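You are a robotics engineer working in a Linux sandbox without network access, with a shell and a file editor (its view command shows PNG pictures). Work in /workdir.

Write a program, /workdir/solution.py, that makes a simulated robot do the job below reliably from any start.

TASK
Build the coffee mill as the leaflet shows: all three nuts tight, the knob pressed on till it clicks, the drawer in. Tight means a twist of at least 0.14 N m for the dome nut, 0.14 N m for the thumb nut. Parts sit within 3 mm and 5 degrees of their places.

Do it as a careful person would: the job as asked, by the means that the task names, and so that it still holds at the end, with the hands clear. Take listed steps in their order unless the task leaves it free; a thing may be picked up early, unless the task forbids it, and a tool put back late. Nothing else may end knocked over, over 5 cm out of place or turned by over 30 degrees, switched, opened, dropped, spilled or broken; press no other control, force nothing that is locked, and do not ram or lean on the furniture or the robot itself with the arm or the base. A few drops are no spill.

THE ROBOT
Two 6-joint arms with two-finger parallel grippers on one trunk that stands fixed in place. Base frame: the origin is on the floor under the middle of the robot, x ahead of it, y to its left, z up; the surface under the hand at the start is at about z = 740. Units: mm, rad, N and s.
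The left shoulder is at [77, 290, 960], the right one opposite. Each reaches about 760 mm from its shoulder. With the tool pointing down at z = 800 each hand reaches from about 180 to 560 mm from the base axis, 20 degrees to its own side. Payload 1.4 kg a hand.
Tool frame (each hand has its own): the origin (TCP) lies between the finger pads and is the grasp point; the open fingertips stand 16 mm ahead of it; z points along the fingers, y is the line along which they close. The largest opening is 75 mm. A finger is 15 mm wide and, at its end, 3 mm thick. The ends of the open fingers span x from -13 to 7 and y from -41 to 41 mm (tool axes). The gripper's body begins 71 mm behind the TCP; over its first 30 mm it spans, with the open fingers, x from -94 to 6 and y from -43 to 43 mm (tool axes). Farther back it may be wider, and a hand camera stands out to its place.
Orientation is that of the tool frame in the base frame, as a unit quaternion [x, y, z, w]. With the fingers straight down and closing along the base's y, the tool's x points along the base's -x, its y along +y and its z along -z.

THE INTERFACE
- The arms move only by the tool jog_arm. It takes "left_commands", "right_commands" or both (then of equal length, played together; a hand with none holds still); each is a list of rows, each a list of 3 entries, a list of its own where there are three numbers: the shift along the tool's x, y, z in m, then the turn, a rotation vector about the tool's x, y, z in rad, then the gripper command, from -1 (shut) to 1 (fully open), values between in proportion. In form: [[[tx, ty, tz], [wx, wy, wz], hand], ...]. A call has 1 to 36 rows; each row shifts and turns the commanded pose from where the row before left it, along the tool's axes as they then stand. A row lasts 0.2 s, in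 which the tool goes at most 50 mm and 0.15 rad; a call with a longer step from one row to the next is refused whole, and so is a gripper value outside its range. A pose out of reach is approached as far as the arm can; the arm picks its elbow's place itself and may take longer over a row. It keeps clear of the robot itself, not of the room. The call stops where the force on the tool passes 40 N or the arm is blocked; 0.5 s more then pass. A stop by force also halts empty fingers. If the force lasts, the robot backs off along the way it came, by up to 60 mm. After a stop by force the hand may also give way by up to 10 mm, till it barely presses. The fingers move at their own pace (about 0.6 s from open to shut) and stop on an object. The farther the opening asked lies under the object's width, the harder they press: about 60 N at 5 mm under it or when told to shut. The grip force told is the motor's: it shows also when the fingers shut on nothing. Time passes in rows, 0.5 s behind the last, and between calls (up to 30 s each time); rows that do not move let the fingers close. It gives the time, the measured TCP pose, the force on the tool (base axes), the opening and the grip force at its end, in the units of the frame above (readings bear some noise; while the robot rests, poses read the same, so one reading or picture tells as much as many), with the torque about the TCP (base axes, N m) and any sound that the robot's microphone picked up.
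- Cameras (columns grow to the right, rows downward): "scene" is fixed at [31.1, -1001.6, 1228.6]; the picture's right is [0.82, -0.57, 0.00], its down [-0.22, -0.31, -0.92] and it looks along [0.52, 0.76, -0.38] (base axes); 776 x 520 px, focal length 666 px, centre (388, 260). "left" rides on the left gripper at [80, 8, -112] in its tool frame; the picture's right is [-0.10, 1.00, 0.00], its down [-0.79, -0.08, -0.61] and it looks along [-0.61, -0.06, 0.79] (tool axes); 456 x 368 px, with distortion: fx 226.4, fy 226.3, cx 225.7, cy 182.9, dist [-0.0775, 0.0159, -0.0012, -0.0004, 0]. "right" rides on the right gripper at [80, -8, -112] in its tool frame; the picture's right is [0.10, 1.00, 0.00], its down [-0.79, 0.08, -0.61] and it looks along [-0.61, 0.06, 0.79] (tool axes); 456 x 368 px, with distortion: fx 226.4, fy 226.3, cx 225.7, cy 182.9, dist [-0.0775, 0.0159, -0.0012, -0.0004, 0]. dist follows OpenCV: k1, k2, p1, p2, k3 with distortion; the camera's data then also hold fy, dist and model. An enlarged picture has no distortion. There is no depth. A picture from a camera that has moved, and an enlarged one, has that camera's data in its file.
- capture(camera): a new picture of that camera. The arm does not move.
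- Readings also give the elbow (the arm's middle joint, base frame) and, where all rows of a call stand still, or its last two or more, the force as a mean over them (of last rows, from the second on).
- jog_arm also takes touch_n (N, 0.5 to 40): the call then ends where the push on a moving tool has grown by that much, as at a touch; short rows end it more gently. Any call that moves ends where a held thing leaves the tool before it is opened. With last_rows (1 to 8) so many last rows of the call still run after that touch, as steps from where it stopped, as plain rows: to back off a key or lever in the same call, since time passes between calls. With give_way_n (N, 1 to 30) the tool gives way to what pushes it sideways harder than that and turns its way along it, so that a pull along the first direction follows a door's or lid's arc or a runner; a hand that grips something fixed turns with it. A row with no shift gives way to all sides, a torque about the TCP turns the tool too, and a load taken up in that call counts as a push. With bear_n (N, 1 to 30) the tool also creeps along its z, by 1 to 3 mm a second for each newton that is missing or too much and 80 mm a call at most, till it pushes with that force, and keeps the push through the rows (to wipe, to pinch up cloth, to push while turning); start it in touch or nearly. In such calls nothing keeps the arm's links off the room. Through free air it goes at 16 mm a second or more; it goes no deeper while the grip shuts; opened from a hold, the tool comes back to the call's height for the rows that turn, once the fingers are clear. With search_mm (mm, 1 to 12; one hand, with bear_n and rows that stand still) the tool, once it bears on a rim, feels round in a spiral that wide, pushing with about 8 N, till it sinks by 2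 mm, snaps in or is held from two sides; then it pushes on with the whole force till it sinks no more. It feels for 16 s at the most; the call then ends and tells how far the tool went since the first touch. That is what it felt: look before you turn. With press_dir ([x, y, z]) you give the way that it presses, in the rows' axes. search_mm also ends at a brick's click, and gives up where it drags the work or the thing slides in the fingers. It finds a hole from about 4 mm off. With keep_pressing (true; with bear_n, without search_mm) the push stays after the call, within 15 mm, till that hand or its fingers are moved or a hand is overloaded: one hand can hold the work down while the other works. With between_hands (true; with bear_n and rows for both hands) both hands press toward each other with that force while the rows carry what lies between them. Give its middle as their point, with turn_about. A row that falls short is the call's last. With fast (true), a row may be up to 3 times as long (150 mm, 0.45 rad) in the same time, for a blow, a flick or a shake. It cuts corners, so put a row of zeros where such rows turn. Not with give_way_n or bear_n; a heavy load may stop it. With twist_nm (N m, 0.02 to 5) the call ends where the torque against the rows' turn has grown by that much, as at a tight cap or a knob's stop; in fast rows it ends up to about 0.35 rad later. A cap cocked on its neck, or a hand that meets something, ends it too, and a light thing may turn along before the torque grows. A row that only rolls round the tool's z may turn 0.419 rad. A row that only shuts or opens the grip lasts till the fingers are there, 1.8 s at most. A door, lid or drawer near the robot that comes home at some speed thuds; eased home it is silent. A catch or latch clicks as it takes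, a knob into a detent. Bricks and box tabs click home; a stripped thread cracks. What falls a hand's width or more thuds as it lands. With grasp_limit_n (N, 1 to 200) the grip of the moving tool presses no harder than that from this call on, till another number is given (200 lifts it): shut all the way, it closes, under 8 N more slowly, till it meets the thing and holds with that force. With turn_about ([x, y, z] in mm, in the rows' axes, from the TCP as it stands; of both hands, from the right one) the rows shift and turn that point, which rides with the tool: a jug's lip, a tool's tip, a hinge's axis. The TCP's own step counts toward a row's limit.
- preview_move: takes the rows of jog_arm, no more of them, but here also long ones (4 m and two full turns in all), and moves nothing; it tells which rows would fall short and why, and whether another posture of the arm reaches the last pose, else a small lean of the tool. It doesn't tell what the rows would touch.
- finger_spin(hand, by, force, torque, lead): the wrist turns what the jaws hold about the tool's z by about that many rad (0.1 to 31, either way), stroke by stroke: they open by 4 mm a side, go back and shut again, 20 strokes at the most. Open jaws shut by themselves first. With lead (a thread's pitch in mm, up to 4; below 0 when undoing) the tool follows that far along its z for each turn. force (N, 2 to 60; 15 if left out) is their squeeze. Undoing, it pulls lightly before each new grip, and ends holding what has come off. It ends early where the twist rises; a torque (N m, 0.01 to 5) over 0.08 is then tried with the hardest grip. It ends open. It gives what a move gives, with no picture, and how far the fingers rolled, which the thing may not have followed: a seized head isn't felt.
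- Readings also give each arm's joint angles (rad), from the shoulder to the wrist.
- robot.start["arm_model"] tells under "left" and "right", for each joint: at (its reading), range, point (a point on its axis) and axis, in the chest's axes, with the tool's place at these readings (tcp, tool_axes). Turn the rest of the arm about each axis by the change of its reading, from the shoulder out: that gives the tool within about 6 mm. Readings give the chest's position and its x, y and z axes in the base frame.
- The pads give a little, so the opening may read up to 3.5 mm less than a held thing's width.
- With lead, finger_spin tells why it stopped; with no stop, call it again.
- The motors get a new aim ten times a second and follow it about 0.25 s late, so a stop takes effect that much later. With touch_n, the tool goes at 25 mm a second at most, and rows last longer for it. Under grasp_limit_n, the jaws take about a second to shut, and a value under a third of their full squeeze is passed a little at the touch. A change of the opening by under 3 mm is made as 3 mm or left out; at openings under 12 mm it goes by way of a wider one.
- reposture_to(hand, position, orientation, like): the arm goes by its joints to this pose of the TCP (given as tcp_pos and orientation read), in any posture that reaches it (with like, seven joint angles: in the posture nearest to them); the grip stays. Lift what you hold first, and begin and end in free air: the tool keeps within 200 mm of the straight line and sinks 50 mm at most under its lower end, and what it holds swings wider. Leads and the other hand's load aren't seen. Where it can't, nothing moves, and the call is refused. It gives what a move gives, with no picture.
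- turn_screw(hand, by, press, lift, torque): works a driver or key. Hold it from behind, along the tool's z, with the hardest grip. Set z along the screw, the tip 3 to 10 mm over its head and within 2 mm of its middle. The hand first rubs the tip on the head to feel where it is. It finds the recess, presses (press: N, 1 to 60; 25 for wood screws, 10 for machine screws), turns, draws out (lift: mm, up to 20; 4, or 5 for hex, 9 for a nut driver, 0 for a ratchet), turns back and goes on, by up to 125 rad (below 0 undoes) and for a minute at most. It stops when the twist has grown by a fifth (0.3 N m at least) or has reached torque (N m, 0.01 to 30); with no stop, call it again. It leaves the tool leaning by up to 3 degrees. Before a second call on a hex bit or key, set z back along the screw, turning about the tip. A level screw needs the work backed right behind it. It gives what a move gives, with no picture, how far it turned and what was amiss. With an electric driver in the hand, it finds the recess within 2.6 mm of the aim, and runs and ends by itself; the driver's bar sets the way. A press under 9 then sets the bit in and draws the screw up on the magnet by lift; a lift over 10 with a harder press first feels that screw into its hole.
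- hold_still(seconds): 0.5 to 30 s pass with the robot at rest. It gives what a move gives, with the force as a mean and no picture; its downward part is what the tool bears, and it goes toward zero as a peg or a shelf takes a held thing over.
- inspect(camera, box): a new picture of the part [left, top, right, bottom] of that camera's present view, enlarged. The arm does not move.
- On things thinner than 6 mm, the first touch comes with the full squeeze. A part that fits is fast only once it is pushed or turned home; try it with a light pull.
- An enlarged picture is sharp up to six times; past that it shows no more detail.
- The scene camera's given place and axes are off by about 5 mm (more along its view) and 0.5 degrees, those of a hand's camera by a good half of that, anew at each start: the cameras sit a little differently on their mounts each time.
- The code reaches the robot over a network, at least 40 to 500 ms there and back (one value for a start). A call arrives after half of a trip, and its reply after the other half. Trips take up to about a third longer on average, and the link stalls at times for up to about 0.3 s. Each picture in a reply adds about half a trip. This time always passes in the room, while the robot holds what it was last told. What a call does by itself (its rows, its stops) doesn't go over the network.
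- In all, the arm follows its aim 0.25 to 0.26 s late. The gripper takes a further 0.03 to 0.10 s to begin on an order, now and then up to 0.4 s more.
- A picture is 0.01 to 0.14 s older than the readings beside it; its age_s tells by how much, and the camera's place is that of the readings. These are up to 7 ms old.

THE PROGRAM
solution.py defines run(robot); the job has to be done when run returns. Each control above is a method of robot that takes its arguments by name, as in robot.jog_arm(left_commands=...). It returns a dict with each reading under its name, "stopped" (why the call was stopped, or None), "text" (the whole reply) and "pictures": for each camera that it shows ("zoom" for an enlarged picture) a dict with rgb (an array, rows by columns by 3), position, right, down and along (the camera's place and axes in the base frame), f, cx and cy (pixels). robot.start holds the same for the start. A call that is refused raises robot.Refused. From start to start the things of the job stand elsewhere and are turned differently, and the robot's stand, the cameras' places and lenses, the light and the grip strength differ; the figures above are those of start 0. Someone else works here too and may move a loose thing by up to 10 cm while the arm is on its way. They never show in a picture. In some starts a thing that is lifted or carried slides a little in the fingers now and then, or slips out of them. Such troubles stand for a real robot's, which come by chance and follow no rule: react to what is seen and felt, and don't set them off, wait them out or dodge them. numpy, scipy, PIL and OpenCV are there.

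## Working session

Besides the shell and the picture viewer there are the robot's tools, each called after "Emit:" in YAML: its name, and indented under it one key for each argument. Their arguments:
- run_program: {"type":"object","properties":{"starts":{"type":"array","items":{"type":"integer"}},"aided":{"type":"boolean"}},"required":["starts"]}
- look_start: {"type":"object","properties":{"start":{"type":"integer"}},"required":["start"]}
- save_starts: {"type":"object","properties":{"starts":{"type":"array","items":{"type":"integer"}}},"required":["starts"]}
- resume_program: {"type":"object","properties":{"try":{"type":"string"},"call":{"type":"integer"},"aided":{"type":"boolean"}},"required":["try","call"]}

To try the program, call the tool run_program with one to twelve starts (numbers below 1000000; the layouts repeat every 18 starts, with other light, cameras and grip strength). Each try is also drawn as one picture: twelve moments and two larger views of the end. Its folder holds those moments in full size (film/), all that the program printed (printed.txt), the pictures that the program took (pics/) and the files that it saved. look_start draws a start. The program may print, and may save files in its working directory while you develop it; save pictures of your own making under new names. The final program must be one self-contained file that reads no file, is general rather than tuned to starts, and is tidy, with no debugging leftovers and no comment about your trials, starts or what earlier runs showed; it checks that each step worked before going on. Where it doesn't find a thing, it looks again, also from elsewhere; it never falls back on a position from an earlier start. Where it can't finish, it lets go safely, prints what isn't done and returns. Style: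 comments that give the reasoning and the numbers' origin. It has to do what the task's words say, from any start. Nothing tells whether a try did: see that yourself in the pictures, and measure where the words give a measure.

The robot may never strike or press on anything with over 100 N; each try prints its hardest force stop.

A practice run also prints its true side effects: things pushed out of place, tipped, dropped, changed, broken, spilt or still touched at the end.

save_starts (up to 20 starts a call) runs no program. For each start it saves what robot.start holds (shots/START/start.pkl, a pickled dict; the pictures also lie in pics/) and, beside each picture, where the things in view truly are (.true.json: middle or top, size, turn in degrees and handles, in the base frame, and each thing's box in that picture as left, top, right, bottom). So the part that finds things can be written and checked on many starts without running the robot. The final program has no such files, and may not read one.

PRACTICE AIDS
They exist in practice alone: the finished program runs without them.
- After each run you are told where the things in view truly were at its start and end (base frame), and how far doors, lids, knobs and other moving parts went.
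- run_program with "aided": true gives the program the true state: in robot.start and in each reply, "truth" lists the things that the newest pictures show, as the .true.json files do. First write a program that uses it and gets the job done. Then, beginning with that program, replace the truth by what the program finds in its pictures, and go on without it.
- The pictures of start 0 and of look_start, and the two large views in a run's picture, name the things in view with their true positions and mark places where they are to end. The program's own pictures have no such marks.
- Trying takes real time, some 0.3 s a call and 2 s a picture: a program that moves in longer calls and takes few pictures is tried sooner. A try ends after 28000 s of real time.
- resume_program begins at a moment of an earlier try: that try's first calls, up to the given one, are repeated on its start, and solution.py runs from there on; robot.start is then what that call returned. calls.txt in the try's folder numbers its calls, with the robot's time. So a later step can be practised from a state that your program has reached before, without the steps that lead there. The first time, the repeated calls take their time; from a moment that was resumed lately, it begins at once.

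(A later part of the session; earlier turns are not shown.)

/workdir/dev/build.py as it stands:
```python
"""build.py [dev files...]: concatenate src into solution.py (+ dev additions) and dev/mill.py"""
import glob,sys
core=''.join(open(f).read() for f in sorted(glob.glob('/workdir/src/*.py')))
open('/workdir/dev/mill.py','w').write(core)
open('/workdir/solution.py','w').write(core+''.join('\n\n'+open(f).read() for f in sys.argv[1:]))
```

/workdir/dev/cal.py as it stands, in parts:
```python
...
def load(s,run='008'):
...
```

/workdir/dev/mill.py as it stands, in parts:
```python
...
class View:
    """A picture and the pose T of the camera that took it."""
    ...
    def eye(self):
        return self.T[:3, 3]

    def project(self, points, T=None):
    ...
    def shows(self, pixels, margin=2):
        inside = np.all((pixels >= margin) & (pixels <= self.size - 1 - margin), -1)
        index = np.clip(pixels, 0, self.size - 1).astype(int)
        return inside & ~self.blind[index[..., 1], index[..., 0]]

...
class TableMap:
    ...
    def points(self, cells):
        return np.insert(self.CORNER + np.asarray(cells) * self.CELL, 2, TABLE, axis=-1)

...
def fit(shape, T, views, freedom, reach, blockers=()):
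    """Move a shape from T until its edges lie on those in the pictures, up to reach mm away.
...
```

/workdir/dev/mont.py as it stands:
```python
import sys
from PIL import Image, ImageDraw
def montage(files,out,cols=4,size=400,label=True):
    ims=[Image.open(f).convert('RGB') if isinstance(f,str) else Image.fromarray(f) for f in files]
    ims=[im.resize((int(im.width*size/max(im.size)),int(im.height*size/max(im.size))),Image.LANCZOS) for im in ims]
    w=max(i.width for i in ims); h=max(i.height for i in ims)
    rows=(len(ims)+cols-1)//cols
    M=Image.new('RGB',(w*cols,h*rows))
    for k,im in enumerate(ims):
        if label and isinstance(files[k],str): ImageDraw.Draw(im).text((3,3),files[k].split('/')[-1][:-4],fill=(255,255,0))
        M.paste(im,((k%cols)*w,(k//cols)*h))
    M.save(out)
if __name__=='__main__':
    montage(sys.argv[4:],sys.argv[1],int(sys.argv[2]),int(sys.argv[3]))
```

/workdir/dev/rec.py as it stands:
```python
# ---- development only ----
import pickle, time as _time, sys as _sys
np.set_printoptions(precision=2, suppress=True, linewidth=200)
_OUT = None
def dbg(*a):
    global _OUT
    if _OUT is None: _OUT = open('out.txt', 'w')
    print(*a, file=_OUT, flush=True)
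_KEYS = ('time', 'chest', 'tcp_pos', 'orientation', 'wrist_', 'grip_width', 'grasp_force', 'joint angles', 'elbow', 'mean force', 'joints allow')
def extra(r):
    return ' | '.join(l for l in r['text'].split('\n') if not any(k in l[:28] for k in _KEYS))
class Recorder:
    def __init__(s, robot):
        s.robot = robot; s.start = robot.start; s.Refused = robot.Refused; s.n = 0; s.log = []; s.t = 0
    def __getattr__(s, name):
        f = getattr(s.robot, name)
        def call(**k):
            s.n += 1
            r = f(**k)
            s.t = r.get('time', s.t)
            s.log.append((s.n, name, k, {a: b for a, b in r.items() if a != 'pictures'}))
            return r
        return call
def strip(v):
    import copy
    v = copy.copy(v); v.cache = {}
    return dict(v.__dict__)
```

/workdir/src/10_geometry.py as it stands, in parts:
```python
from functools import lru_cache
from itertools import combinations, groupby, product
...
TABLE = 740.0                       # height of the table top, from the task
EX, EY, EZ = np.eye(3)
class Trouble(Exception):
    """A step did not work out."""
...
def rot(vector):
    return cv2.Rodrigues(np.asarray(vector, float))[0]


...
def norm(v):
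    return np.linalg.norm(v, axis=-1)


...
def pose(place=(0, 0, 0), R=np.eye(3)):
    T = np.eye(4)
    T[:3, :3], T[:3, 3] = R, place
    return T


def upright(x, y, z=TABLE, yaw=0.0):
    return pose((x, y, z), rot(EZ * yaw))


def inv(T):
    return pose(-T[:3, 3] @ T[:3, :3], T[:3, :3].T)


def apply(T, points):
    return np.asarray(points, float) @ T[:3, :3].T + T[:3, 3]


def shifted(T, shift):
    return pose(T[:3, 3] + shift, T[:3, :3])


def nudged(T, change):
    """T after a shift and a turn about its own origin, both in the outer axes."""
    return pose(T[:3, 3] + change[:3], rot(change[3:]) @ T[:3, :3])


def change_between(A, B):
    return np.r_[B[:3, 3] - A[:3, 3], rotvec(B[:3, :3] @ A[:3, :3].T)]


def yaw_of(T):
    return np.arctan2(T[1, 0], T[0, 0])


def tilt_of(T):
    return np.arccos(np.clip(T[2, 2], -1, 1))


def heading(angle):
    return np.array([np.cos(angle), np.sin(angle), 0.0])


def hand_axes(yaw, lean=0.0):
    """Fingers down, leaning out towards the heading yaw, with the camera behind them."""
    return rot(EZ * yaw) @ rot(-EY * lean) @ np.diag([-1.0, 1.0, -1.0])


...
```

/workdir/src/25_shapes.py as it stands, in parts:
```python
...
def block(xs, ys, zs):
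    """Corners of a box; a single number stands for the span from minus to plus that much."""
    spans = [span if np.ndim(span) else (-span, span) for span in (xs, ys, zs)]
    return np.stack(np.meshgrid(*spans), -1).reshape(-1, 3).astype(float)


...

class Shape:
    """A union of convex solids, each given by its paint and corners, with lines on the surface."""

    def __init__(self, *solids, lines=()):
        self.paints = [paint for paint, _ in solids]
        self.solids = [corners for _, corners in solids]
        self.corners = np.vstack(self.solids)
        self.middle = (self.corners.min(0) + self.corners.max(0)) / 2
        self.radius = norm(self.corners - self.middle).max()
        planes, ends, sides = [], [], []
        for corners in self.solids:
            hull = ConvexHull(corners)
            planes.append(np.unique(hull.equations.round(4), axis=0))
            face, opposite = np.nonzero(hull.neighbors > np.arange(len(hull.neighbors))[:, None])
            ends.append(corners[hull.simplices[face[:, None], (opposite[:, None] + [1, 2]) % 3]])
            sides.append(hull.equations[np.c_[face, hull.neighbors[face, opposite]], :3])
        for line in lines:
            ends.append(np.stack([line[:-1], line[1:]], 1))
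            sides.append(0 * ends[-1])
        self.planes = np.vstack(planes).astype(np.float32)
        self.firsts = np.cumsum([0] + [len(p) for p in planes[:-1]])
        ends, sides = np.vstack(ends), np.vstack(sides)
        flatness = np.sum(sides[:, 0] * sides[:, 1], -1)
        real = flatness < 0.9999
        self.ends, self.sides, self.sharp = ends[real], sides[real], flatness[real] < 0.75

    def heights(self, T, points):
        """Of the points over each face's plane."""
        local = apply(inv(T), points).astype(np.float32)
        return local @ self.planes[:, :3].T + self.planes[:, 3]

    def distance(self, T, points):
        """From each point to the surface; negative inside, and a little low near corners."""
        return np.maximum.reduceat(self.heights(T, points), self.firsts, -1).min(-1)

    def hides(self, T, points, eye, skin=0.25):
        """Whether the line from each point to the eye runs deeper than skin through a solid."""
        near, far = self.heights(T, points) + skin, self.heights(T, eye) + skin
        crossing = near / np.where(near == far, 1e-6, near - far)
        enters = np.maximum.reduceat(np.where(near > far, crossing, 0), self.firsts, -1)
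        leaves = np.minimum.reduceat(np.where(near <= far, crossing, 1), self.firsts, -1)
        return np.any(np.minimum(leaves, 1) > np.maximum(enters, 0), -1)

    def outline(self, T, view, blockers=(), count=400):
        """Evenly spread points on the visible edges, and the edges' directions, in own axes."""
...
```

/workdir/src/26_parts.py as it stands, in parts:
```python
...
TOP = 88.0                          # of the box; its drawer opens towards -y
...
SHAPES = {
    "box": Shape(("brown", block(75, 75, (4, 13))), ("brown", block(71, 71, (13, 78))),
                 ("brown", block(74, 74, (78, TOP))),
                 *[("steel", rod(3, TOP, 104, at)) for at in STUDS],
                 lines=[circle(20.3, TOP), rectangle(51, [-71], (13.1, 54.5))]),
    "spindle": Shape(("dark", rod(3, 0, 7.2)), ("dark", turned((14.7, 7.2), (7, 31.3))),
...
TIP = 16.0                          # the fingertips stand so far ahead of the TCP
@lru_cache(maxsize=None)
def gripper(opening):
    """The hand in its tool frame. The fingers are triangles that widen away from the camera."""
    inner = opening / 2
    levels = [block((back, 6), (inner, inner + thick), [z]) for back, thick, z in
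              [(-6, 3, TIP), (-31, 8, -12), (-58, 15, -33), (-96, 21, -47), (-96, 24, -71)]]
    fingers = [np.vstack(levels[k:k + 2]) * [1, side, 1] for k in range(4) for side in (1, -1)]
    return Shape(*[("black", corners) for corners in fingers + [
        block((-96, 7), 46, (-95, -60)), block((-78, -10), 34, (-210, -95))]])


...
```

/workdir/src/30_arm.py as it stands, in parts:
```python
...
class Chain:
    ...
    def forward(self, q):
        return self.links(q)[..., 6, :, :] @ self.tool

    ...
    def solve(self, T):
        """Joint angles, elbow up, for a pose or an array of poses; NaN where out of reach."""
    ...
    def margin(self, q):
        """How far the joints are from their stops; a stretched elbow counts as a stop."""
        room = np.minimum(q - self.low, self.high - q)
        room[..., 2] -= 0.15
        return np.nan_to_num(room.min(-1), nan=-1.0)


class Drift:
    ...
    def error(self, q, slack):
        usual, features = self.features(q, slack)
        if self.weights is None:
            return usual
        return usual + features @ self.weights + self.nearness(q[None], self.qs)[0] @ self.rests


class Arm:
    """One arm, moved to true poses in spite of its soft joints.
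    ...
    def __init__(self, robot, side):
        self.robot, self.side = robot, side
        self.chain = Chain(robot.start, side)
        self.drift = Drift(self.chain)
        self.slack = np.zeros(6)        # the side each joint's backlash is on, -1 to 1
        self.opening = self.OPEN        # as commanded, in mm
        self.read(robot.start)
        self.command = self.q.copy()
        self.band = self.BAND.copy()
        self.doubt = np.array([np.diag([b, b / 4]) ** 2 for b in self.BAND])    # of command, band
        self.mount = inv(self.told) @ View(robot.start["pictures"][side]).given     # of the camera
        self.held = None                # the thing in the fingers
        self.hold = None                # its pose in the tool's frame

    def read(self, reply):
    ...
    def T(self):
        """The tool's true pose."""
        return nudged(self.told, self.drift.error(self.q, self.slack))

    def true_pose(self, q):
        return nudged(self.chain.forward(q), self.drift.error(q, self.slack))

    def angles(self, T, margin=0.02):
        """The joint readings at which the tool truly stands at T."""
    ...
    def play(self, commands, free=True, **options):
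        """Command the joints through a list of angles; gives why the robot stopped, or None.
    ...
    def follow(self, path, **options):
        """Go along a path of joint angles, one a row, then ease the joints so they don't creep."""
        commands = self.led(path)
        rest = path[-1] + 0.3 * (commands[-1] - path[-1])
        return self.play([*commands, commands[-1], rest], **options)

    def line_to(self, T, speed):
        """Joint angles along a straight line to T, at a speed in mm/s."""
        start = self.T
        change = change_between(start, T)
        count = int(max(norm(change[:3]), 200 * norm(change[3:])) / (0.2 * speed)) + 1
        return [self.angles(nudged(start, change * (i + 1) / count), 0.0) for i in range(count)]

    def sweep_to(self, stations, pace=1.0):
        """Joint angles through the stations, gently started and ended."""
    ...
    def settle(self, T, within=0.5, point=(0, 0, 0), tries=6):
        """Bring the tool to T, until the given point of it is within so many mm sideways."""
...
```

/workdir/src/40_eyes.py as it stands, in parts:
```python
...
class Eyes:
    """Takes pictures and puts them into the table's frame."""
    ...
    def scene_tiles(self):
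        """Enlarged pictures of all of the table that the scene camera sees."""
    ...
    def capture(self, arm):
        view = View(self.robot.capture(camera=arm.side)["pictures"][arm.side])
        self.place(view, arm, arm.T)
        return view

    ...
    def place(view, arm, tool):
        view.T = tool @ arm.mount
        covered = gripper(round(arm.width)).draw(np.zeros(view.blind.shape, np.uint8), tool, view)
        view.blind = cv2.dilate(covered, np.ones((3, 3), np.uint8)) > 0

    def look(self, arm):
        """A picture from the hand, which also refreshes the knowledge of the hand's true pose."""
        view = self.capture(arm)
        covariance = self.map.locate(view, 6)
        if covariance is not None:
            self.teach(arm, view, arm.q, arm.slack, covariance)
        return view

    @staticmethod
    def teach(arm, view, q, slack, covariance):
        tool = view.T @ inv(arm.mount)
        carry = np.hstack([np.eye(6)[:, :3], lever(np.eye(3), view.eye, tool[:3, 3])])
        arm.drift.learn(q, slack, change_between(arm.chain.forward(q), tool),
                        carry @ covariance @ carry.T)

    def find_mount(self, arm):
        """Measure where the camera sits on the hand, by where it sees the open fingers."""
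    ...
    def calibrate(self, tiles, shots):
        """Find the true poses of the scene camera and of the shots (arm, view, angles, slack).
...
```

```bash
cd /workdir; python - <<'E'
import re
s=open('src/25_shapes.py').read()
s=s.replace('''        self.ends, self.sides, self.sharp = ends[real], sides[real], flatness[real] < 0.75
''','''        self.ends, self.sides, self.sharp = ends[real], sides[real], flatness[real] < 0.75
        self.knots = thinned(self.corners)

    @cached_property
    def wire(self):
        """Points along all edges."""
        return thinned(np.vstack([np.linspace(a, b, int(norm(b - a) / 2) + 2) for a, b in self.ends]))
''')
s=s.replace('''class Shape:
''','''def thinned(points, cell=3.0):
    return points[np.unique(np.floor(points / cell), axis=0, return_index=True)[1]]


class Shape:
''')
s=s.replace('''    def hides(self''','''    def gap(self, T, other, where):
        """The room between this shape and another; only roughly where it is over 25 mm."""
        apart = self.distance(T, apply(where, other.middle)) - other.radius
        if apart > 25:
            return apart
        return min(self.distance(T, apply(where, other.wire)).min(),
                   other.distance(where, apply(T, self.knots)).min())

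    def hides(self''')
open('src/25_shapes.py','w').write(s)
s=open('src/10_geometry.py').read()
s=s.replace('from functools import lru_cache','from functools import cached_property, lru_cache')
open('src/10_geometry.py','w').write(s)
s=open('src/26_parts.py').read()
s=s.replace('''def gripper(opening):
    """The hand in its tool frame.''','''def gripper(opening, whole=False):
    """The hand in its tool frame, whole with the camera.''')
s=s.replace('''    return Shape(*[("black", corners) for corners in fingers + [
        block((-96, 7), 46, (-95, -60)), block((-78, -10), 34, (-210, -95))]])
''','''    body = [block((-96, 7), 46, (-95, -60)), block((-78, -10), 34, (-210, -95))]
    camera = [block((68, 102), 24, (-140, -98)), block((-10, 68), 20, (-140, -120))]
    return Shape(*[("black", corners) for corners in fingers + body + whole * camera])
''')
open('src/26_parts.py','w').write(s)
s=open('src/30_arm.py').read()
s=s.replace('''        self.held = None                # the thing in the fingers
''','''        self.bias = np.zeros(6)         # what the last picture adds to the drift, here and now
        self.held = None                # the thing in the fingers
''')
s=s.replace('''        return nudged(self.told, self.drift.error(self.q, self.slack))

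    def true_pose(self, q):
        return nudged(self.chain.forward(q), self.drift.error(q, self.slack))
''','''        return self.true_pose(self.q)

    def true_pose(self, q):
        return nudged(self.chain.forward(q), self.drift.error(q, self.slack) + self.bias)
''')
open('src/30_arm.py','w').write(s)
s=open('src/40_eyes.py').read()
s=s.replace('''        if covariance is not None:
            self.teach(arm, view, arm.q, arm.slack, covariance)
        return view
''','''        if covariance is not None:
            if arm.held is None:    # a load bends the arm, and that must not be learnt
                self.teach(arm, view, arm.q, arm.slack, covariance)
            arm.bias = arm.bias + change_between(arm.T, view.T @ inv(arm.mount))
        return view
''')
open('src/40_eyes.py','w').write(s)
E
cat > src/50_plan.py <<'E'


# ---------------------------------------------------------------------------------------------
# Things, grasps, and room to move
# ---------------------------------------------------------------------------------------------

class Thing:
    def __init__(self, name, T):
        self.name, self.T = name, T

    @property
    def shape(self):
        return SHAPES[self.name]

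    @property
    def middle(self):
        return apply(self.T, self.shape.middle)


LYING = {"spindle": np.radians(95), "knob": np.radians(76)}     # these come to rest on their sides
ALIKE = {"box": 1, "hopper": 2, "crank": 1, "drawer": 1}        # turns that look the same; else round


@lru_cache(maxsize=None)
def resting(name):
    """A part's pose at rest on the plane z = 0, with its middle over the origin."""
    shape, R = SHAPES[name], rot(EX * LYING.get(name, 0.0))
    lowest = (shape.corners @ R.T)[:, 2].min() if name in LYING else 0.0
    return pose([*-(R @ shape.middle)[:2], -lowest], R)


def turns(count):
    return np.array([pose(R=rot(EZ * 2 * np.pi * k / count)) for k in range(count)])


class Grasp:
    """A hold on a resting part, round the vertical through a point of the part.

    The fingers reach down to the height low, and lean towards the heading (in degrees)."""

    def __init__(self, name, point, low, towards, lean, width, spare=9.0, cost=0.0):
        rest, towards, lean = resting(name), np.radians(towards), np.radians(lean)
        R = hand_axes(towards, lean)
        # This point of the pads has the most pad round it; the finger's corner lies deeper.
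        pad = np.array([2 * np.sin(lean), 0, TIP - 3])
        deeper = (6 - abs(pad[0])) * abs(np.sin(lean)) + 3 * np.cos(lean)
        self.T = inv(rest) @ pose([*apply(rest, point)[:2], low + deeper] - R @ pad, R)
        self.name, self.width, self.cost = name, width, cost
        self.opening = min(round(width + 2 * spare), Arm.OPEN)


def round_grasps(name, low, width, leans=(0, 15, 30, 45), best=0):
    return [Grasp(name, (0, 0, 0), low, 0, lean, width, cost=abs(lean - best) / 30) for lean in leans]


AXIS = (0, 0, 0)
GRASPS = {
    # One finger in the hole and one outside: the box is too wide for the jaws.
    "box": [Grasp("box", 46 * heading(np.radians(side)), TOP - 9, side + way, lean, 55,
                  cost=lean / 45)
            for side in (0, 90, 180, 270) for way in (90, -90) for lean in (0, 15, 30, 40, 48)],
    # Slanting towards the lower end, so that the hand slants from above once the part is upright.
    "spindle": [Grasp("spindle", (0, 0, 98), 1.5, towards, lean, 9.8, cost=abs(lean - 42) / 30)
                for towards, leans in ((90, (0, 20, 35, 45)), (-90, (0, 20, 35, 45))) for lean in leans],
    "knob": [Grasp("knob", (0, 0, 28), 7, towards, lean, 30, cost=abs(lean - 42) / 30)
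             for towards, leans in ((-90, (0, 20, 35, 45)), (90, (0, 20, 35, 45))) for lean in leans],
    "ring burr": round_grasps("ring burr", 24.5, 39.2, (-15, 0, 20, 35, 45)),
    "hopper": [Grasp("hopper", AXIS, 49, towards, lean, 20.2, cost=lean / 45)
               for towards in range(0, 180, 30) for lean in (0, 15, 30, 45)],
    "thumb nut": round_grasps("thumb nut", 2.5, 21.5),
    "lid": round_grasps("lid", 5, 31),
    "sleeve": round_grasps("sleeve", 2, 17.8),
    "setting ring": round_grasps("setting ring", 1.5, 34),
    "dome nut": round_grasps("dome nut", 1.5, 21.5),
    "crank": [Grasp("crank", (30, 0, 0), 1.2, towards, lean, 12, cost=lean / 45)
              for towards in (0, 180) for lean in (0, 15, 30, 45)],
    "drawer": [Grasp("drawer", point, low, towards + way, lean, width, 7, cost=lean / 45)
               for point, low, towards, width in [((0, -4, 0), 30.5, 0, 8), ((46, 45, 0), 20, 90, 4),
                                                  ((-46, 45, 0), 20, 90, 4), ((0, 114, 0), 20, 0, 4)]
               for way in (0, 180) for lean in (0, 15, 30, 45)],
}


class Bench:
    """What stands on the table, and where the hands can go between it."""

    ROOMY = 10.0                    # mm; more room than this makes nothing safer

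    def __init__(self):
        self.things = []

    def named(self, name):
        return [thing for thing in self.things if thing.name == name]

    def room(self, shape, T, but=()):
        return min([shape.gap(T, thing.shape, thing.T) for thing in self.things if thing not in but],
                   default=np.inf)

    def headroom(self, arm, tool):
        """The least room round a hand and its load, also over the table."""
        bodies = [(gripper(round(arm.opening), True), tool)]
        if arm.held:
            bodies.append((arm.held.shape, tool @ arm.hold))
        return min(min(self.room(shape, T, [arm.held]), apply(T, shape.knots)[:, 2].min() - TABLE)
                   for shape, T in bodies)

    def route(self, arm, goal):
        """Joint stations to the goal. Raising the shoulder lifts the hand over what is in the way."""
        least = min(15.0, *(self.headroom(arm, arm.true_pose(q)) - 2 for q in (arm.q, goal)))
        for lifts in sorted(product((0, 0.15, 0.3, 0.5, 0.75), repeat=2), key=sum):
            stations = [arm.q - np.eye(6)[1] * lifts[0], goal - np.eye(6)[1] * lifts[1], goal]
            if all(self.headroom(arm, arm.true_pose(q)) >= least
                   for q in arm.sweep_to(stations, 0.6)):
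                return stations
        raise Trouble(f"the {arm.side} hand finds no free way")

    def holds(self, arm, thing, places, grasps, approach):
        """For each grasp that works on the thing at one of the places: its cost and that place.

        The hand has to reach the part there, and also after the shift approach."""
        tools = places[None] @ np.array([grasp.T for grasp in grasps])[:, None]
        before = tools + (pose(approach) - np.eye(4))
        margins = np.minimum(*(arm.chain.margin(arm.chain.solve(T)) for T in (tools, before)))
        # The readings are off by a few degrees, so the joints need that much to spare.
        costs = np.where(margins > 0.07, 0.1 / np.clip(margins, 0.07, 0.35), np.inf)
        costs += 0.1 * np.abs(np.nan_to_num(arm.chain.solve(tools)[..., 5]))
        found = {}
        for grasp, row, poses in zip(grasps, costs, tools):
            hand = gripper(grasp.opening, True)
            best = (np.inf, None)
            for k in np.argsort(row):
                if row[k] >= best[0]:
                    break
                corners = apply(poses[k], hand.knots)[:, 2] - TABLE
                if corners.min() < -1 or corners[hand.knots[:, 2] < -40].min() < 6:
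                    continue
                room = min(self.room(hand, shifted(poses[k], part * approach), [thing])
                           for part in (0, 0.3))
                if room > 1.5:
                    cost = row[k] + max(self.ROOMY / room - 1, 0) / 2
                    best = min(best, (cost, places[k]), key=lambda entry: entry[0])
            if best[1] is not None:
                found[grasp] = best
        return found
E
cat > dev/session.py <<'E'
# ---- development only: checkpoints ----
import types, io, glob, os
_mod = types.ModuleType('millmod'); _mod.__dict__.update(globals()); _sys.modules['millmod'] = _mod
for _k, _v in list(globals().items()):
    if isinstance(_v, type) and _v.__module__ in (globals().get('__name__'), 'builtins') and _k[0] != '_' and _v.__qualname__ == _k and _k not in dir(__import__('builtins')):
        _v.__module__ = 'millmod'
class _P(pickle.Pickler):
    def persistent_id(s, o):
        if isinstance(o, Recorder): return ('robot',)
        if isinstance(o, Shape):
            for k, v in SHAPES.items():
                if v is o: return ('shape', k)
        if isinstance(o, View): o.cache = {}
        return None
def loads_state(f, robot=None):
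    class U(pickle.Unpickler):
        def persistent_load(s, p): return robot if p[0] == 'robot' else SHAPES[p[1]]
    return U(open(f, 'rb')).load()
def checkpoint(job, label):
    r = job.robot
    _P(open(f'ck_{r.n:04d}_{label.replace(" ", "_")}.pkl', 'wb')).dump((job, r.n, r.t))
    dbg(f'== checkpoint {label}: call {r.n} t={r.t} cpu={_time.process_time():.0f}')
def resumed(robot):
    """the checkpoint whose readings match this start, if it is a resumed try"""
    if robot.start['time'] < 1: return None
    me = os.path.basename(os.getcwd()).split('start')[-1]
    for f in sorted(glob.glob(f'/workdir/runs/*_start{me}/ck_*.pkl'), reverse=True):
        idx = open(os.path.dirname(f) + '/out.txt').read()
        n = int(os.path.basename(f)[3:7])
        ts = [float(l.split('t=')[1].split()[0]) for l in idx.split('\n') if l.startswith('== checkpoint') and f'call {n} ' in l]
        if ts and abs(ts[0] - robot.start['time']) < 0.06:
            job, robot.n, robot.t = loads_state(f, robot); dbg('resumed from', f); return job, os.path.basename(f)[8:-4].replace('_', ' ')
    raise RuntimeError(f'no checkpoint for {robot.start["time"]}')
_SN = [0]
def snap(view, items, label, scale=2, blockers=()):
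    im = cv2.resize((255 * (view.rgb / 255.) ** 0.8).astype(np.uint8), None, fx=scale, fy=scale, interpolation=cv2.INTER_CUBIC)
    for sh, T in items:
        p, _ = sh.outline(T, view, blockers, count=250)
        if len(p) == 0: continue
        for x, y in np.rint((view.project(apply(T, p)) + 0.5) * scale - 0.5).astype(int): im[max(y - 1, 0):y + 1, max(x - 1, 0):x + 1] = (0, 255, 0)
    _SN[0] += 1; os.makedirs('snaps', exist_ok=True)
    cv2.imwrite(f'snaps/{_SN[0]:03d}_{label.replace(" ", "_")}.jpg', im[..., ::-1])
def show(T): return np.r_[T[:3, 3], np.degrees([yaw_of(T), tilt_of(T)])]
def diff(A, B): return change_between(A, B) * [1, 1, 1, 57.3, 57.3, 57.3]
TRUTH_NAMES = {'mill box': 'box', 'burr spindle': 'spindle', 'ring burr': 'ring burr', 'mill hopper': 'hopper', 'hopper lid': 'lid', 'spacer sleeve': 'sleeve', 'grind setting ring': 'setting ring', 'mill crank': 'crank', 'grounds drawer': 'drawer', 'thumb nut': 'thumb nut', 'dome nut': 'dome nut', 'crank knob': 'knob'}
def truth_things(truth):
    out = []
    for t in truth:
        n = TRUTH_NAMES.get(t['name'])
        if n is None or 'centre' not in t or any(o.name == n and norm(o.middle - t['centre']) < 3 for o in out): continue
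        R = rot(EZ * np.radians(t['yaw'])) @ rot(EX * np.radians(t['tilt']))
        out.append(Thing(n, pose(np.array(t['centre']) - R @ SHAPES[n].middle, R)))
    return out
E
python dev/build.py; python - <<'E'
import pickle
st=pickle.load(open('/workdir/shots/0/start.pkl','rb')); print(st.keys()); print(st['text'][:1500])
E
```

```text
dict_keys(['stopped', 'text', 'time', 'left_tcp_pos', 'left_orientation', 'left_wrist_force', 'left_wrist_torque', 'left_grip_width', 'left_grasp_force', 'left_joint angles', 'left_elbow', 'right_tcp_pos', 'right_orientation', 'right_wrist_force', 'right_wrist_torque', 'right_grip_width', 'right_grasp_force', 'right_joint angles', 'right_elbow', 'chest position', 'chest axes', 'pictures', 'arm_model'])
time: 0.0
left_tcp_pos: [304.1, 131.2, 995.2]
left_orientation: [0.009, 1.0, -0.008, -0.002]
left_wrist_force: [-0.4, -0.7, 0.2]
left_wrist_torque: [0.03, -0.02, -0.01]
left_grip_width: 75.0
left_grasp_force: 0.1
left_joint angles: [0.524, 0.237, 0.0, 1.499, 1.4, 1.555, 0.508]
left_elbow: [131.0, 259.0, 1217.1]
right_tcp_pos: [296.0, -148.1, 994.0]
right_orientation: [-0.007, 1.0, 0.006, -0.004]
right_wrist_force: [-0.5, 0.1, -0.6]
right_wrist_torque: [0.02, -0.03, -0.01]
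right_grip_width: 75.0
right_grasp_force: 0.0
right_joint angles: [0.49, 0.182, 0.0, 1.574, 1.388, 1.557, 0.476]
right_elbow: [119.0, -268.1, 1219.9]
chest position: [0.0, -0.1, 960.0]
chest axes: [[1.0, 0.0, 0.0], [0.0, 1.0, 0.0], [0.0, 0.0, 1.0]]
```

```bash
cd /workdir; cat > src/60_hands.py <<'E'


# ---------------------------------------------------------------------------------------------
# Handling things
# ---------------------------------------------------------------------------------------------

PARK = np.array([-1.3, 0.1, 1.6, 1.4, 1.57, 0])     # an arm swung out to its side
SURVEY = np.array([(-0.8, 0.05, 1.7, 1.45, 1.57, 0.2), (-0.6, 0.65, 1.1, 1.25, 1.45, 0.6),
                   (0, 0.75, 0.95, 1.25, 1.7, -0.5), (0.45, 0.7, 1.0, 1.25, 1.57, 0.2),
                   (0.9, 0.25, 1.6, 1.4, 1.4, 0.4), (0.3, 0.0, 1.75, 1.45, 1.7, -0.6),
                   (0.1, 0.4, 1.4, 1.35, 1.57, 1.4)])
STANDING = np.diag([6, 6, 0.4, 0.003, 0.003, 0.08])     # how a thing on the table may be off


class Hands:
    """Both arms, with the eyes that guide them."""

    def __init__(self, robot):
        self.robot = robot
        self.left, self.right = self.arms = [Arm(robot, side) for side in ("left", "right")]
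        self.eyes = Eyes(robot)
        self.bench = Bench()

    def survey(self):
        """Look over the table from many places; gives the pictures."""
        for arm in self.arms:
            arm.follow(arm.sweep_to([PARK]))
        self.eyes.scene = View(self.robot.capture(camera="scene")["pictures"]["scene"])
        tiles, shots = self.eyes.scene_tiles(), []
        for arm in self.arms:
            found = False
            for q in SURVEY:
                arm.follow(arm.sweep_to([q]))
                found = found or self.eyes.find_mount(arm)
                shots.append((arm, self.eyes.capture(arm), arm.q, arm.slack))
            arm.follow(arm.sweep_to([PARK]))
        for arm, view, q, slack in shots:
            self.eyes.place(view, arm, nudged(arm.chain.forward(q), arm.drift.error(q, slack)))
        self.eyes.calibrate(tiles, shots)
        return tiles + [view for _, view, _, _ in shots]

    def travel(self, arm, q):
        stopped = arm.follow(arm.sweep_to(self.bench.route(arm, q)))
        if stopped:
            raise Trouble(f"the {arm.side} arm was stopped on its way ({stopped})")

    def go(self, arm, T):
        arm.bias = np.zeros(6)
        self.travel(arm, arm.angles(T))

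    def slide(self, arm, T, speed=60, **options):
        return arm.follow(arm.line_to(T, speed), **options)

    def grip(self, arm, opening, **options):
        arm.opening = opening
        arm.play([arm.command] * 4, free=False, **options)
E
cat > dev/e4.py <<'E'
def seed(job, views):
    things = truth_things(job.robot.start['truth'])
    for th in things:
        vs = sorted([v for v in views if v.dist is not None and v.shows(v.project(th.middle), 15)], key=lambda v: norm(v.eye - th.middle))[:3]
        starts = [shifted(th.T, (dx, dy, 0)) for dx in (-6, 6) for dy in (-6, 6)]
        if th.name == 'knob': starts = [upright(*th.middle[:2], TABLE, a) @ resting('knob') for a in np.arange(12) * np.pi / 6]
        bl = [(o.shape, o.T) for o in things if o is not th and o.name in ('box', 'drawer', 'hopper')]
        if not vs: dbg('unseen', th.name); continue
        T, sc = max((fit(th.shape, T, vs, STANDING, 8, bl) for T in starts), key=lambda e: e[1])
        dbg('seed', th.name, show(T), round(sc, 2), diff(th.T, T)); th.T = T
    job.bench.things = things
def run(robot):
    robot = Recorder(robot); got = resumed(robot)
    try:
        if got: job, label = got
        else:
            job = Hands(robot); views = job.survey(); seed(job, views); checkpoint(job, 'surveyed')
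        box = job.bench.named('box')[0]
        opts = [(c + g.cost, a, g) for a in job.arms for g, (c, _) in job.bench.holds(a, box, box.T[None], GRASPS['box'], 40 * EZ).items()]
        c, arm, g = min(opts, key=lambda e: e[0]); dbg(len(opts), c, arm.side, show(box.T @ g.T))
        arm.opening = g.opening
        job.go(arm, shifted(box.T @ g.T, 40 * EZ)); v = job.eyes.look(arm); dbg('bias', arm.bias)
        T, sc = fit(box.shape, box.T, [v], STANDING, 5); dbg('fit', sc, diff(box.T, T)); box.T = T; snap(v, [(box.shape, T)], 'box')
        tool = box.T @ g.T
        job.slide(arm, shifted(tool, 15 * EZ)); dbg(diff(shifted(tool, 15 * EZ), arm.T)); arm.settle(shifted(tool, 15 * EZ), 1.5); dbg(diff(shifted(tool, 15 * EZ), arm.T))
        job.slide(arm, tool, 25); dbg('down', diff(tool, arm.T), arm.force, extra(arm.reply))
        job.grip(arm, 0); dbg('shut', arm.width, diff(tool, arm.T), arm.force, arm.reply[arm.side + '_grasp_force'], extra(arm.reply))
        arm.held = box; arm.hold = inv(arm.T) @ box.T
        v = job.eyes.look(arm); T, sc = fit(box.shape, box.T, [v], STANDING, 5); dbg('fit', sc, diff(box.T, T)); snap(v, [(box.shape, T)], 'box')
        for k in range(1, 7):
            up = shifted(tool, 8 * k * EZ); q0 = arm.angles(up); st = job.slide(arm, up, 25, free=False); dbg('lift', k, st, diff(up, arm.T), (arm.q - q0) * 1000, arm.force, arm.width, extra(arm.reply))
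            if st or abs(arm.force[2]) > 30: break
        v = job.eyes.look(arm); dbg('bias', arm.bias * [1, 1, 1, 57, 57, 57]); T0 = arm.T @ arm.hold; T, sc = fit(box.shape, T0, [v], np.diag([4, 4, 4, .05, .05, .05]), 6); dbg('fit', sc, diff(T0, T), show(T)); snap(v, [(box.shape, T)], 'box')
        r = robot.hold_still(seconds=1); dbg(r['text'])
        if not st:
            goal = nudged(arm.T, np.r_[-70, 0, 0, 0, 0, 0.6 if arm.q[5] * arm.chain.sense > 0 else -0.6])
            try: job.slide(arm, goal, 60, free=False); dbg('moved', diff(goal, arm.T), arm.force, extra(arm.reply))
            except Trouble as e: dbg(e)
            st = job.slide(arm, shifted(arm.T, -45 * EZ), 25, free=False, touch_n=12); dbg('down', st, arm.T[:3, 3], arm.force, extra(arm.reply))
        job.grip(arm, 75); arm.held = None; job.slide(arm, shifted(arm.T, 60 * EZ))
    finally:
        pickle.dump(robot.log, open('log.pkl', 'wb'))
E
python dev/build.py dev/rec.py dev/session.py dev/e4.py; python -c "
import time;t=time.time();import solution;print(time.time()-t)"
```

```text
0.6102759838104248
```

Emit:
run_program:
  starts: [7,15]
  aided: true

```text
start 7: the program ran to its end; ended at 116 s after 65 calls; force stops 0; side effects: none; picture: runs/010_start7/film.png
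truly, at the start (base frame, mm): mill box middle [542.0, 114.0, 792.0], turned -156.0 degrees; burr spindle middle [321.0, 416.0, 749.0], turned 124.0 degrees; ring burr middle [317.0, 269.0, 756.0], turned 11.0 degrees; mill hopper middle [566.0, 450.0, 771.0], turned 81.0 degrees; hopper lid middle [363.0, 526.0, 748.0], turned 166.0 degrees; spacer sleeve middle [488.0, 302.0, 746.0], turned 36.0 degrees; grind setting ring middle [374.0, -39.0, 744.0], turned 65.0 degrees; mill crank middle [412.0, -155.0, 752.0], turned 141.0 degrees; grounds drawer middle [569.0, -87.0, 760.0], turned -93.0 degrees; thumb nut middle [382.0, 119.0, 746.0], turned 59.0 degrees; thumb nut middle [337.0, 132.0, 746.0], turned 69.0 degrees; dome nut middle [302.0, -209.0, 749.0], turned 65.0 degrees; crank knob middle [389.0, -268.0, 753.0], turned 171.0 degrees
truly, at the end (base frame, mm): mill box middle [437.0, 121.0, 792.0], turned 172.0 degrees; burr spindle middle [321.0, 416.0, 749.0], turned 124.0 degrees; ring burr middle [317.0, 269.0, 756.0], turned 11.0 degrees; mill hopper middle [566.0, 450.0, 771.0], turned 81.0 degrees; hopper lid middle [363.0, 526.0, 748.0], turned 166.0 degrees; spacer sleeve middle [488.0, 302.0, 746.0], turned 36.0 degrees; grind setting ring middle [374.0, -39.0, 744.0], turned 65.0 degrees; mill crank middle [412.0, -155.0, 752.0], turned 141.0 degrees; grounds drawer middle [569.0, -87.0, 760.0], turned -93.0 degrees; thumb nut middle [352.0, 128.0, 746.0], turned 64.0 degrees; thumb nut middle [333.0, 133.0, 746.0], turned 67.0 degrees; dome nut middle [302.0, -209.0, 749.0], turned 65.0 degrees; crank knob middle [389.0, -268.0, 753.0], turned 171.0 degrees

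start 15: the program ran to its end; ended at 141 s after 64 calls; force stops 0; side effects: none; picture: runs/010_start15/film.png
truly, at the start (base frame, mm): mill box middle [683.0, 60.0, 792.0], turned 84.0 degrees; burr spindle middle [397.0, 237.0, 749.0], turned -6.0 degrees; ring burr middle [568.0, 250.0, 756.0], turned -41.0 degrees; mill hopper middle [724.0, 357.0, 771.0], turned 18.0 degrees; hopper lid middle [534.0, 390.0, 748.0], turned 84.0 degrees; spacer sleeve middle [360.0, 145.0, 746.0], turned 9.0 degrees; grind setting ring middle [565.0, -14.0, 744.0], turned 105.0 degrees; mill crank middle [554.0, -382.0, 752.0], turned -73.0 degrees; grounds drawer middle [488.0, -198.0, 760.0], turned 103.0 degrees; thumb nut middle [417.0, 116.0, 746.0], turned -135.0 degrees; thumb nut middle [511.0, 69.0, 746.0], turned 138.0 degrees; dome nut middle [431.0, -329.0, 749.0], turned 98.0 degrees; crank knob middle [358.0, -385.0, 753.0], turned 175.0 degrees
truly, at the end (base frame, mm): mill box middle [582.0, 60.0, 792.0], turned 52.0 degrees; burr spindle middle [397.0, 237.0, 749.0], turned -6.0 degrees; ring burr middle [568.0, 250.0, 756.0], turned -41.0 degrees; mill hopper middle [724.0, 357.0, 771.0], turned 18.0 degrees; hopper lid middle [534.0, 390.0, 748.0], turned 84.0 degrees; spacer sleeve middle [360.0, 145.0, 746.0], turned 9.0 degrees; grind setting ring middle [547.0, -29.0, 744.0], turned 120.0 degrees; mill crank middle [554.0, -382.0, 752.0], turned -73.0 degrees; grounds drawer middle [488.0, -198.0, 760.0], turned 103.0 degrees; thumb nut middle [417.0, 116.0, 746.0], turned -135.0 degrees; thumb nut middle [492.0, 83.0, 746.0], turned 120.0 degrees; dome nut middle [431.0, -329.0, 749.0], turned 98.0 degrees; crank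 knob middle [358.0, -385.0, 753.0], turned 175.0 degrees; leaflet middle [783.0, -310.0, 873.0], turned -73.0 degrees
```

```bash
cd /workdir; cat runs/010_start7/out.txt runs/010_start15/out.txt | cut -c1-260; python dev/mont.py v/a.png 3 620 runs/010_start7/snaps/* runs/010_start15/snaps/*
```

```text
seed box [ 544.34  115.65  738.76 -156.37    0.08] 0.6 [ 2.34  1.65  0.76 -0.01  0.08 -0.37]
seed spindle [265.46 383.15 755.19 123.26  94.93] 0.71 [ 0.    4.61  0.32  0.04 -0.06 -0.74]
seed ring burr [315.45 273.65 739.05  11.52   0.01] 0.46 [-1.55  4.65 -0.45  0.01 -0.01  0.52]
seed hopper [567.9  453.28 739.26  81.     0.11] 0.66 [ 1.9   3.28 -0.24 -0.    0.1  -0.  ]
seed lid [364.66 530.33 739.79 166.08   0.05] 0.79 [ 1.66  4.33 -0.21 -0.05 -0.03  0.08]
seed sleeve [489.41 304.9  739.92  35.92   0.01] 0.57 [ 1.41  2.9  -0.08 -0.   -0.01 -0.08]
seed setting ring [374.06 -36.79 739.95  64.74   0.02] 0.68 [ 0.06  2.21 -0.05 -0.02 -0.01 -0.26]
seed crank [ 445.43 -181.07  740.38  141.21    0.07] 0.86 [0.51 0.58 0.38 0.02 0.07 0.21]
seed drawer [527.15 -84.42 738.48 -92.96   0.05] 0.61 [ 1.84  0.29 -1.02 -0.05  0.03  0.04]
seed thumb nut [382.81 120.94 739.84  59.24   0.01] 0.8 [ 0.81  1.94 -0.26  0.   -0.01  0.24]
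seed thumb nut [337.82 134.4  740.02  68.63   0.01] 0.81 [ 0.82  2.4  -0.08  0.   -0.01 -0.37]
seed dome nut [ 303.93 -207.3   739.66   64.91    0.  ] 0.53 [ 1.93  1.7   0.06 -0.    0.   -0.09]
seed knob [ 370.66 -264.67  748.93   80.97   76.01] 0.76 [-15.38  22.02   0.65  -0.     0.01 -90.04]
== checkpoint surveyed: call 45 t=64.4 cpu=18
17 0.6885866670112222 left [ 523.4   156.67  834.78 -156.37  165.08]
bias [-0.3  -0.21 -0.18  0.   -0.   -0.  ]
fit 0.5953658921213054 [ 0.22  0.35 -0.11  0.05 -0.04  0.04]
[-2.06  0.02 -0.09  0.17  0.59 -0.67]
[ 1.34 -0.47 -0.26 -0.05 -0.24  0.12]
down [ 0.85 -0.1   4.19 -0.1  -0.45 -0.15] [-0.2 -0.2  1. ] 
shut 52.1 [-0.27  1.04  4.09  0.21 -0.3  -0.14] [ 1.2 -0.4  2.4] 58.2 
fit 0.6106505990655392 [ 0.36 -0.32  0.26  0.01 -0.05  0.  ]
lift 1 None [ 1.56  2.12 -3.35  0.26 -0.4   0.03] [ -0.37   0.57  13.78 -19.81   5.91  -2.97] [-2.4  0.7 -1.8] 52.1 
lift 2 None [-2.91  3.11 -8.84  0.5   0.69  0.29] [ -3.     3.67  27.48 -16.74   5.35   2.68] [ 0.  -0.5 -5.2] 52.1 
lift 3 None [ -8.14   4.55 -13.21   0.89   2.06   0.21] [-2.99  8.75 35.19 -4.07  5.07 -1.39] [-2.1  1.  -5.2] 52.1 
lift 4 None [-13.48   6.58 -17.17   1.47   3.51   0.25] [-2.31 13.7  39.85 13.31  8.4   1.06] [-2.7  0.7 -6.8] 52.1 
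lift 5 None [-12.81   6.5  -17.35   1.53   3.52   0.24] [-3.13 16.78 36.22 15.11  8.92  0.08] [-0.1  0.3 -6.4] 52.1 
lift 6 None [-13.62   7.43 -20.76   1.8    3.92   0.29] [-0.64 20.33 43.22 12.71 11.66  0.23] [-1.2  0.2 -6. ] 52.1 
bias [-0.21  1.55  0.07  0.35  0.08  0.04]
fit 0.662304979736282 [-0.79 -1.04 -0.14  0.22 -0.36 -0.12] [ 521.66  125.56  758.66 -155.91    4.59]
time: 105.8
left_tcp_pos: [509.4, 166.7, 860.0]
left_orientation: [-0.216, 0.975, 0.036, 0.047]
left_wrist_force: [-1.6, 0.3, -6.7]
left_mean force: [-1.36, 0.23, -6.83]
left_wrist_torque: [0.29, 0.15, -0.01]
left_grip_width: 52.1
left_grasp_force: 58.0
left_joint angles: [0.267, 0.969, 0.0, 0.866, 1.257, 1.679, 0.7]
left_elbow: [289.0, 237.1, 1109.1]
right_tcp_pos: [127.7, -552.5, 1007.4]
right_orientation: [0.606, 0.795, -0.009, 0.016]
right_wrist_force: [0.7, -0.4, 0.0]
right_mean force: [0.21, -0.11, 0.06]
right_wrist_torque: [0.06, 0.02, -0.01]
right_grip_width: 75.1
right_grasp_force: 0.2
right_joint angles: [-1.311, 0.098, 0.0, 1.607, 1.4, 1.566, -0.009]
right_elbow: [72.0, -344.0, 1223.0]
chest position: [0.2, -0.2, 959.9]
chest axes: [[1.0, 0.0, -0.0001], [0.0, 1.0, 0.0], [0.0001, 0.0, 1.0]]
moved [  3.13   0.52 -14.78  -0.16   0.34   1.82] [ 3.2 -1.4 -4.4] 
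down stopped in row 7 (left hand): the force on the tool changed by as much as was asked; the commanded pose now lies on the row's line, as far along as the tool got [443.81 167.63 839.85] [-2.   0.7 -0.4] stopped in row 7 (left hand): the force on the tool ch
seed box [687.44  56.24 738.25  84.08   0.08] 0.6 [ 4.44 -3.76  0.25  0.    0.08  0.08]
seed spindle [405.52 299.21 755.11  -5.81  94.93] 0.61 [ 1.52 -4.41  0.25 -0.07  0.    0.19]
seed ring burr [570.67 246.09 739.92 -40.91   0.01] 0.57 [ 2.67 -3.91  0.42  0.01  0.01  0.09]
seed hopper [727.26 352.46 739.54  18.01   0.18] 0.73 [ 3.26 -4.54  0.04 -0.01  0.18  0.01]
seed lid [536.8  385.97 739.68  83.38   0.05] 0.76 [ 2.8  -4.03 -0.32 -0.03 -0.04 -0.62]
seed sleeve [362.86 140.47 740.14   9.18   0.  ] 0.73 [ 2.86 -4.53  0.14  0.   -0.    0.18]
seed setting ring [566.83 -19.19 739.93 104.92   0.02] 0.84 [ 1.83 -5.19 -0.07  0.01 -0.02 -0.08]
seed crank [ 543.71 -346.61  740.18  -73.42    0.01] 0.85 [ 2.1  -5.11  0.18  0.    0.01 -0.42]
seed drawer [ 532.01 -192.54  739.38  102.33    0.06] 0.64 [ 1.38 -4.38 -0.12 -0.03  0.06 -0.68]
seed thumb nut [ 419.36  111.7   739.91 -134.92    0.01] 0.73 [ 2.36 -4.3  -0.19 -0.   -0.    0.08]
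seed thumb nut [512.78  63.92 740.   137.84   0.01] 0.81 [ 1.78 -5.08 -0.1  -0.   -0.01 -0.16]
seed dome nut [ 434.96 -333.17  739.82   98.06    0.  ] 0.6 [ 3.96 -4.17  0.22 -0.    0.    0.06]
seed knob [ 339.96 -388.92  748.91   85.63   76.  ] 0.7 [-16.39  14.93   0.63   0.    -0.   -89.37]
== checkpoint surveyed: call 45 t=80.3 cpu=19
1 1.368371840111763 left [683.68 102.88 832.42 174.09 132.08]
bias [0. 0. 0. 0. 0. 0.]
fit 0.566823867337718 [-2.7   1.05 -0.88  0.09  0.03  0.08]
[ 1.16  0.7   3.57 -0.18 -0.17  0.1 ]
[ 0.35  0.65 -0.45 -0.16 -0.17  0.08]
down [ 2.12  0.07  2.57 -0.19 -0.26  0.08] [ 1.5 -0.2 -0.2] 
shut 52.1 [ 1.86 -0.02  2.17 -0.21 -0.2   0.03] [0.8 0.4 1.6] 50.6 
fit 0.6824345548019863 [ 1.8  -1.8  -0.65  0.07  0.   -0.41]
lift 1 None [ 2.13 -0.13 -5.22 -0.23 -0.28  0.02] [ -1.56  10.81   0.38 -18.51  -2.16   0.77] [-0.6  1.4 -0.7] 52.1 
lift 2 None [  0.56   0.68 -12.52  -0.03   0.19   0.13] [ -1.13  19.67  10.8  -27.17  -0.43   4.52] [ 0.8  0.2 -3.3] 52.1 
lift 3 None [ -2.39   0.86 -20.06   0.13   1.15   0.4 ] [  0.25  27.86  15.33 -21.63   1.93   8.3 ] [-0.1 -0.9 -4.3] 52.1 
lift 4 None [ -3.97   0.6  -27.26   0.16   1.63   0.23] [  0.06  33.93  27.81 -31.87  -1.98   6.93] [ 2.1 -1.4 -4. ] 52.1 
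lift 5 None [ -8.98   2.47 -34.72   0.76   3.35   0.26] [ 1.03 40.77 27.11 -5.56 -1.81  9.33] [ 3.4 -1.6 -5.9] 52.1 
lift 6 None [-12.28   3.27 -41.93   1.06   4.33   0.23] [ 1.25 44.35 39.56 -3.18 -2.85  9.37] [ 0.4 -1.  -5.7] 52.1 
bias [ 0.79 -3.92  0.39 -0.52 -0.58 -0.3 ]
fit 0.2612006431385044 [ 6.74 -2.45 -0.19 -0.14 -2.51 -0.19] [671.37  55.47 740.97  83.87   1.7 ]
time: 129.6
left_tcp_pos: [668.3, 102.5, 849.7]
left_orientation: [0.036, 0.916, -0.009, 0.399]
left_wrist_force: [0.0, -0.6, -5.9]
left_mean force: [0.17, -0.43, -6.17]
left_wrist_torque: [0.02, -0.27, 0.09]
left_grip_width: 52.1
left_grasp_force: 49.9
left_joint angles: [0.356, 1.056, 0.0, 0.929, 0.358, 1.785, 0.188]
left_elbow: [294.1, 213.0, 1089.9]
right_tcp_pos: [128.5, -551.1, 1009.7]
right_orientation: [0.605, 0.796, -0.012, 0.015]
right_wrist_force: [1.1, 0.1, -0.4]
right_mean force: [0.02, -0.64, 0.2]
right_wrist_torque: [-0.02, 0.01, -0.01]
right_grip_width: 74.9
right_grasp_force: 0.1
right_joint angles: [-1.302, 0.093, 0.0, 1.606, 1.405, 1.573, -0.002]
right_elbow: [72.0, -343.1, 1223.0]
chest position: [-0.1, -0.1, 960.0]
chest axes: [[1.0, 0.0, -0.0001], [0.0, 1.0, 0.0], [0.0001, 0.0, 1.0]]
moved [  6.89 -10.52  -2.63  -1.97  -1.17   1.86] [ 4.6 -3.1 -0.4] 
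down stopped in row 7 (left hand): the force on the tool changed by as much as was asked; the commanded pose now lies on the row's line, as far along as the tool got [607.8   93.55 835.31] [-3.4  0.9  3.3] stopped in row 7 (left hand): the force on the tool ch
```

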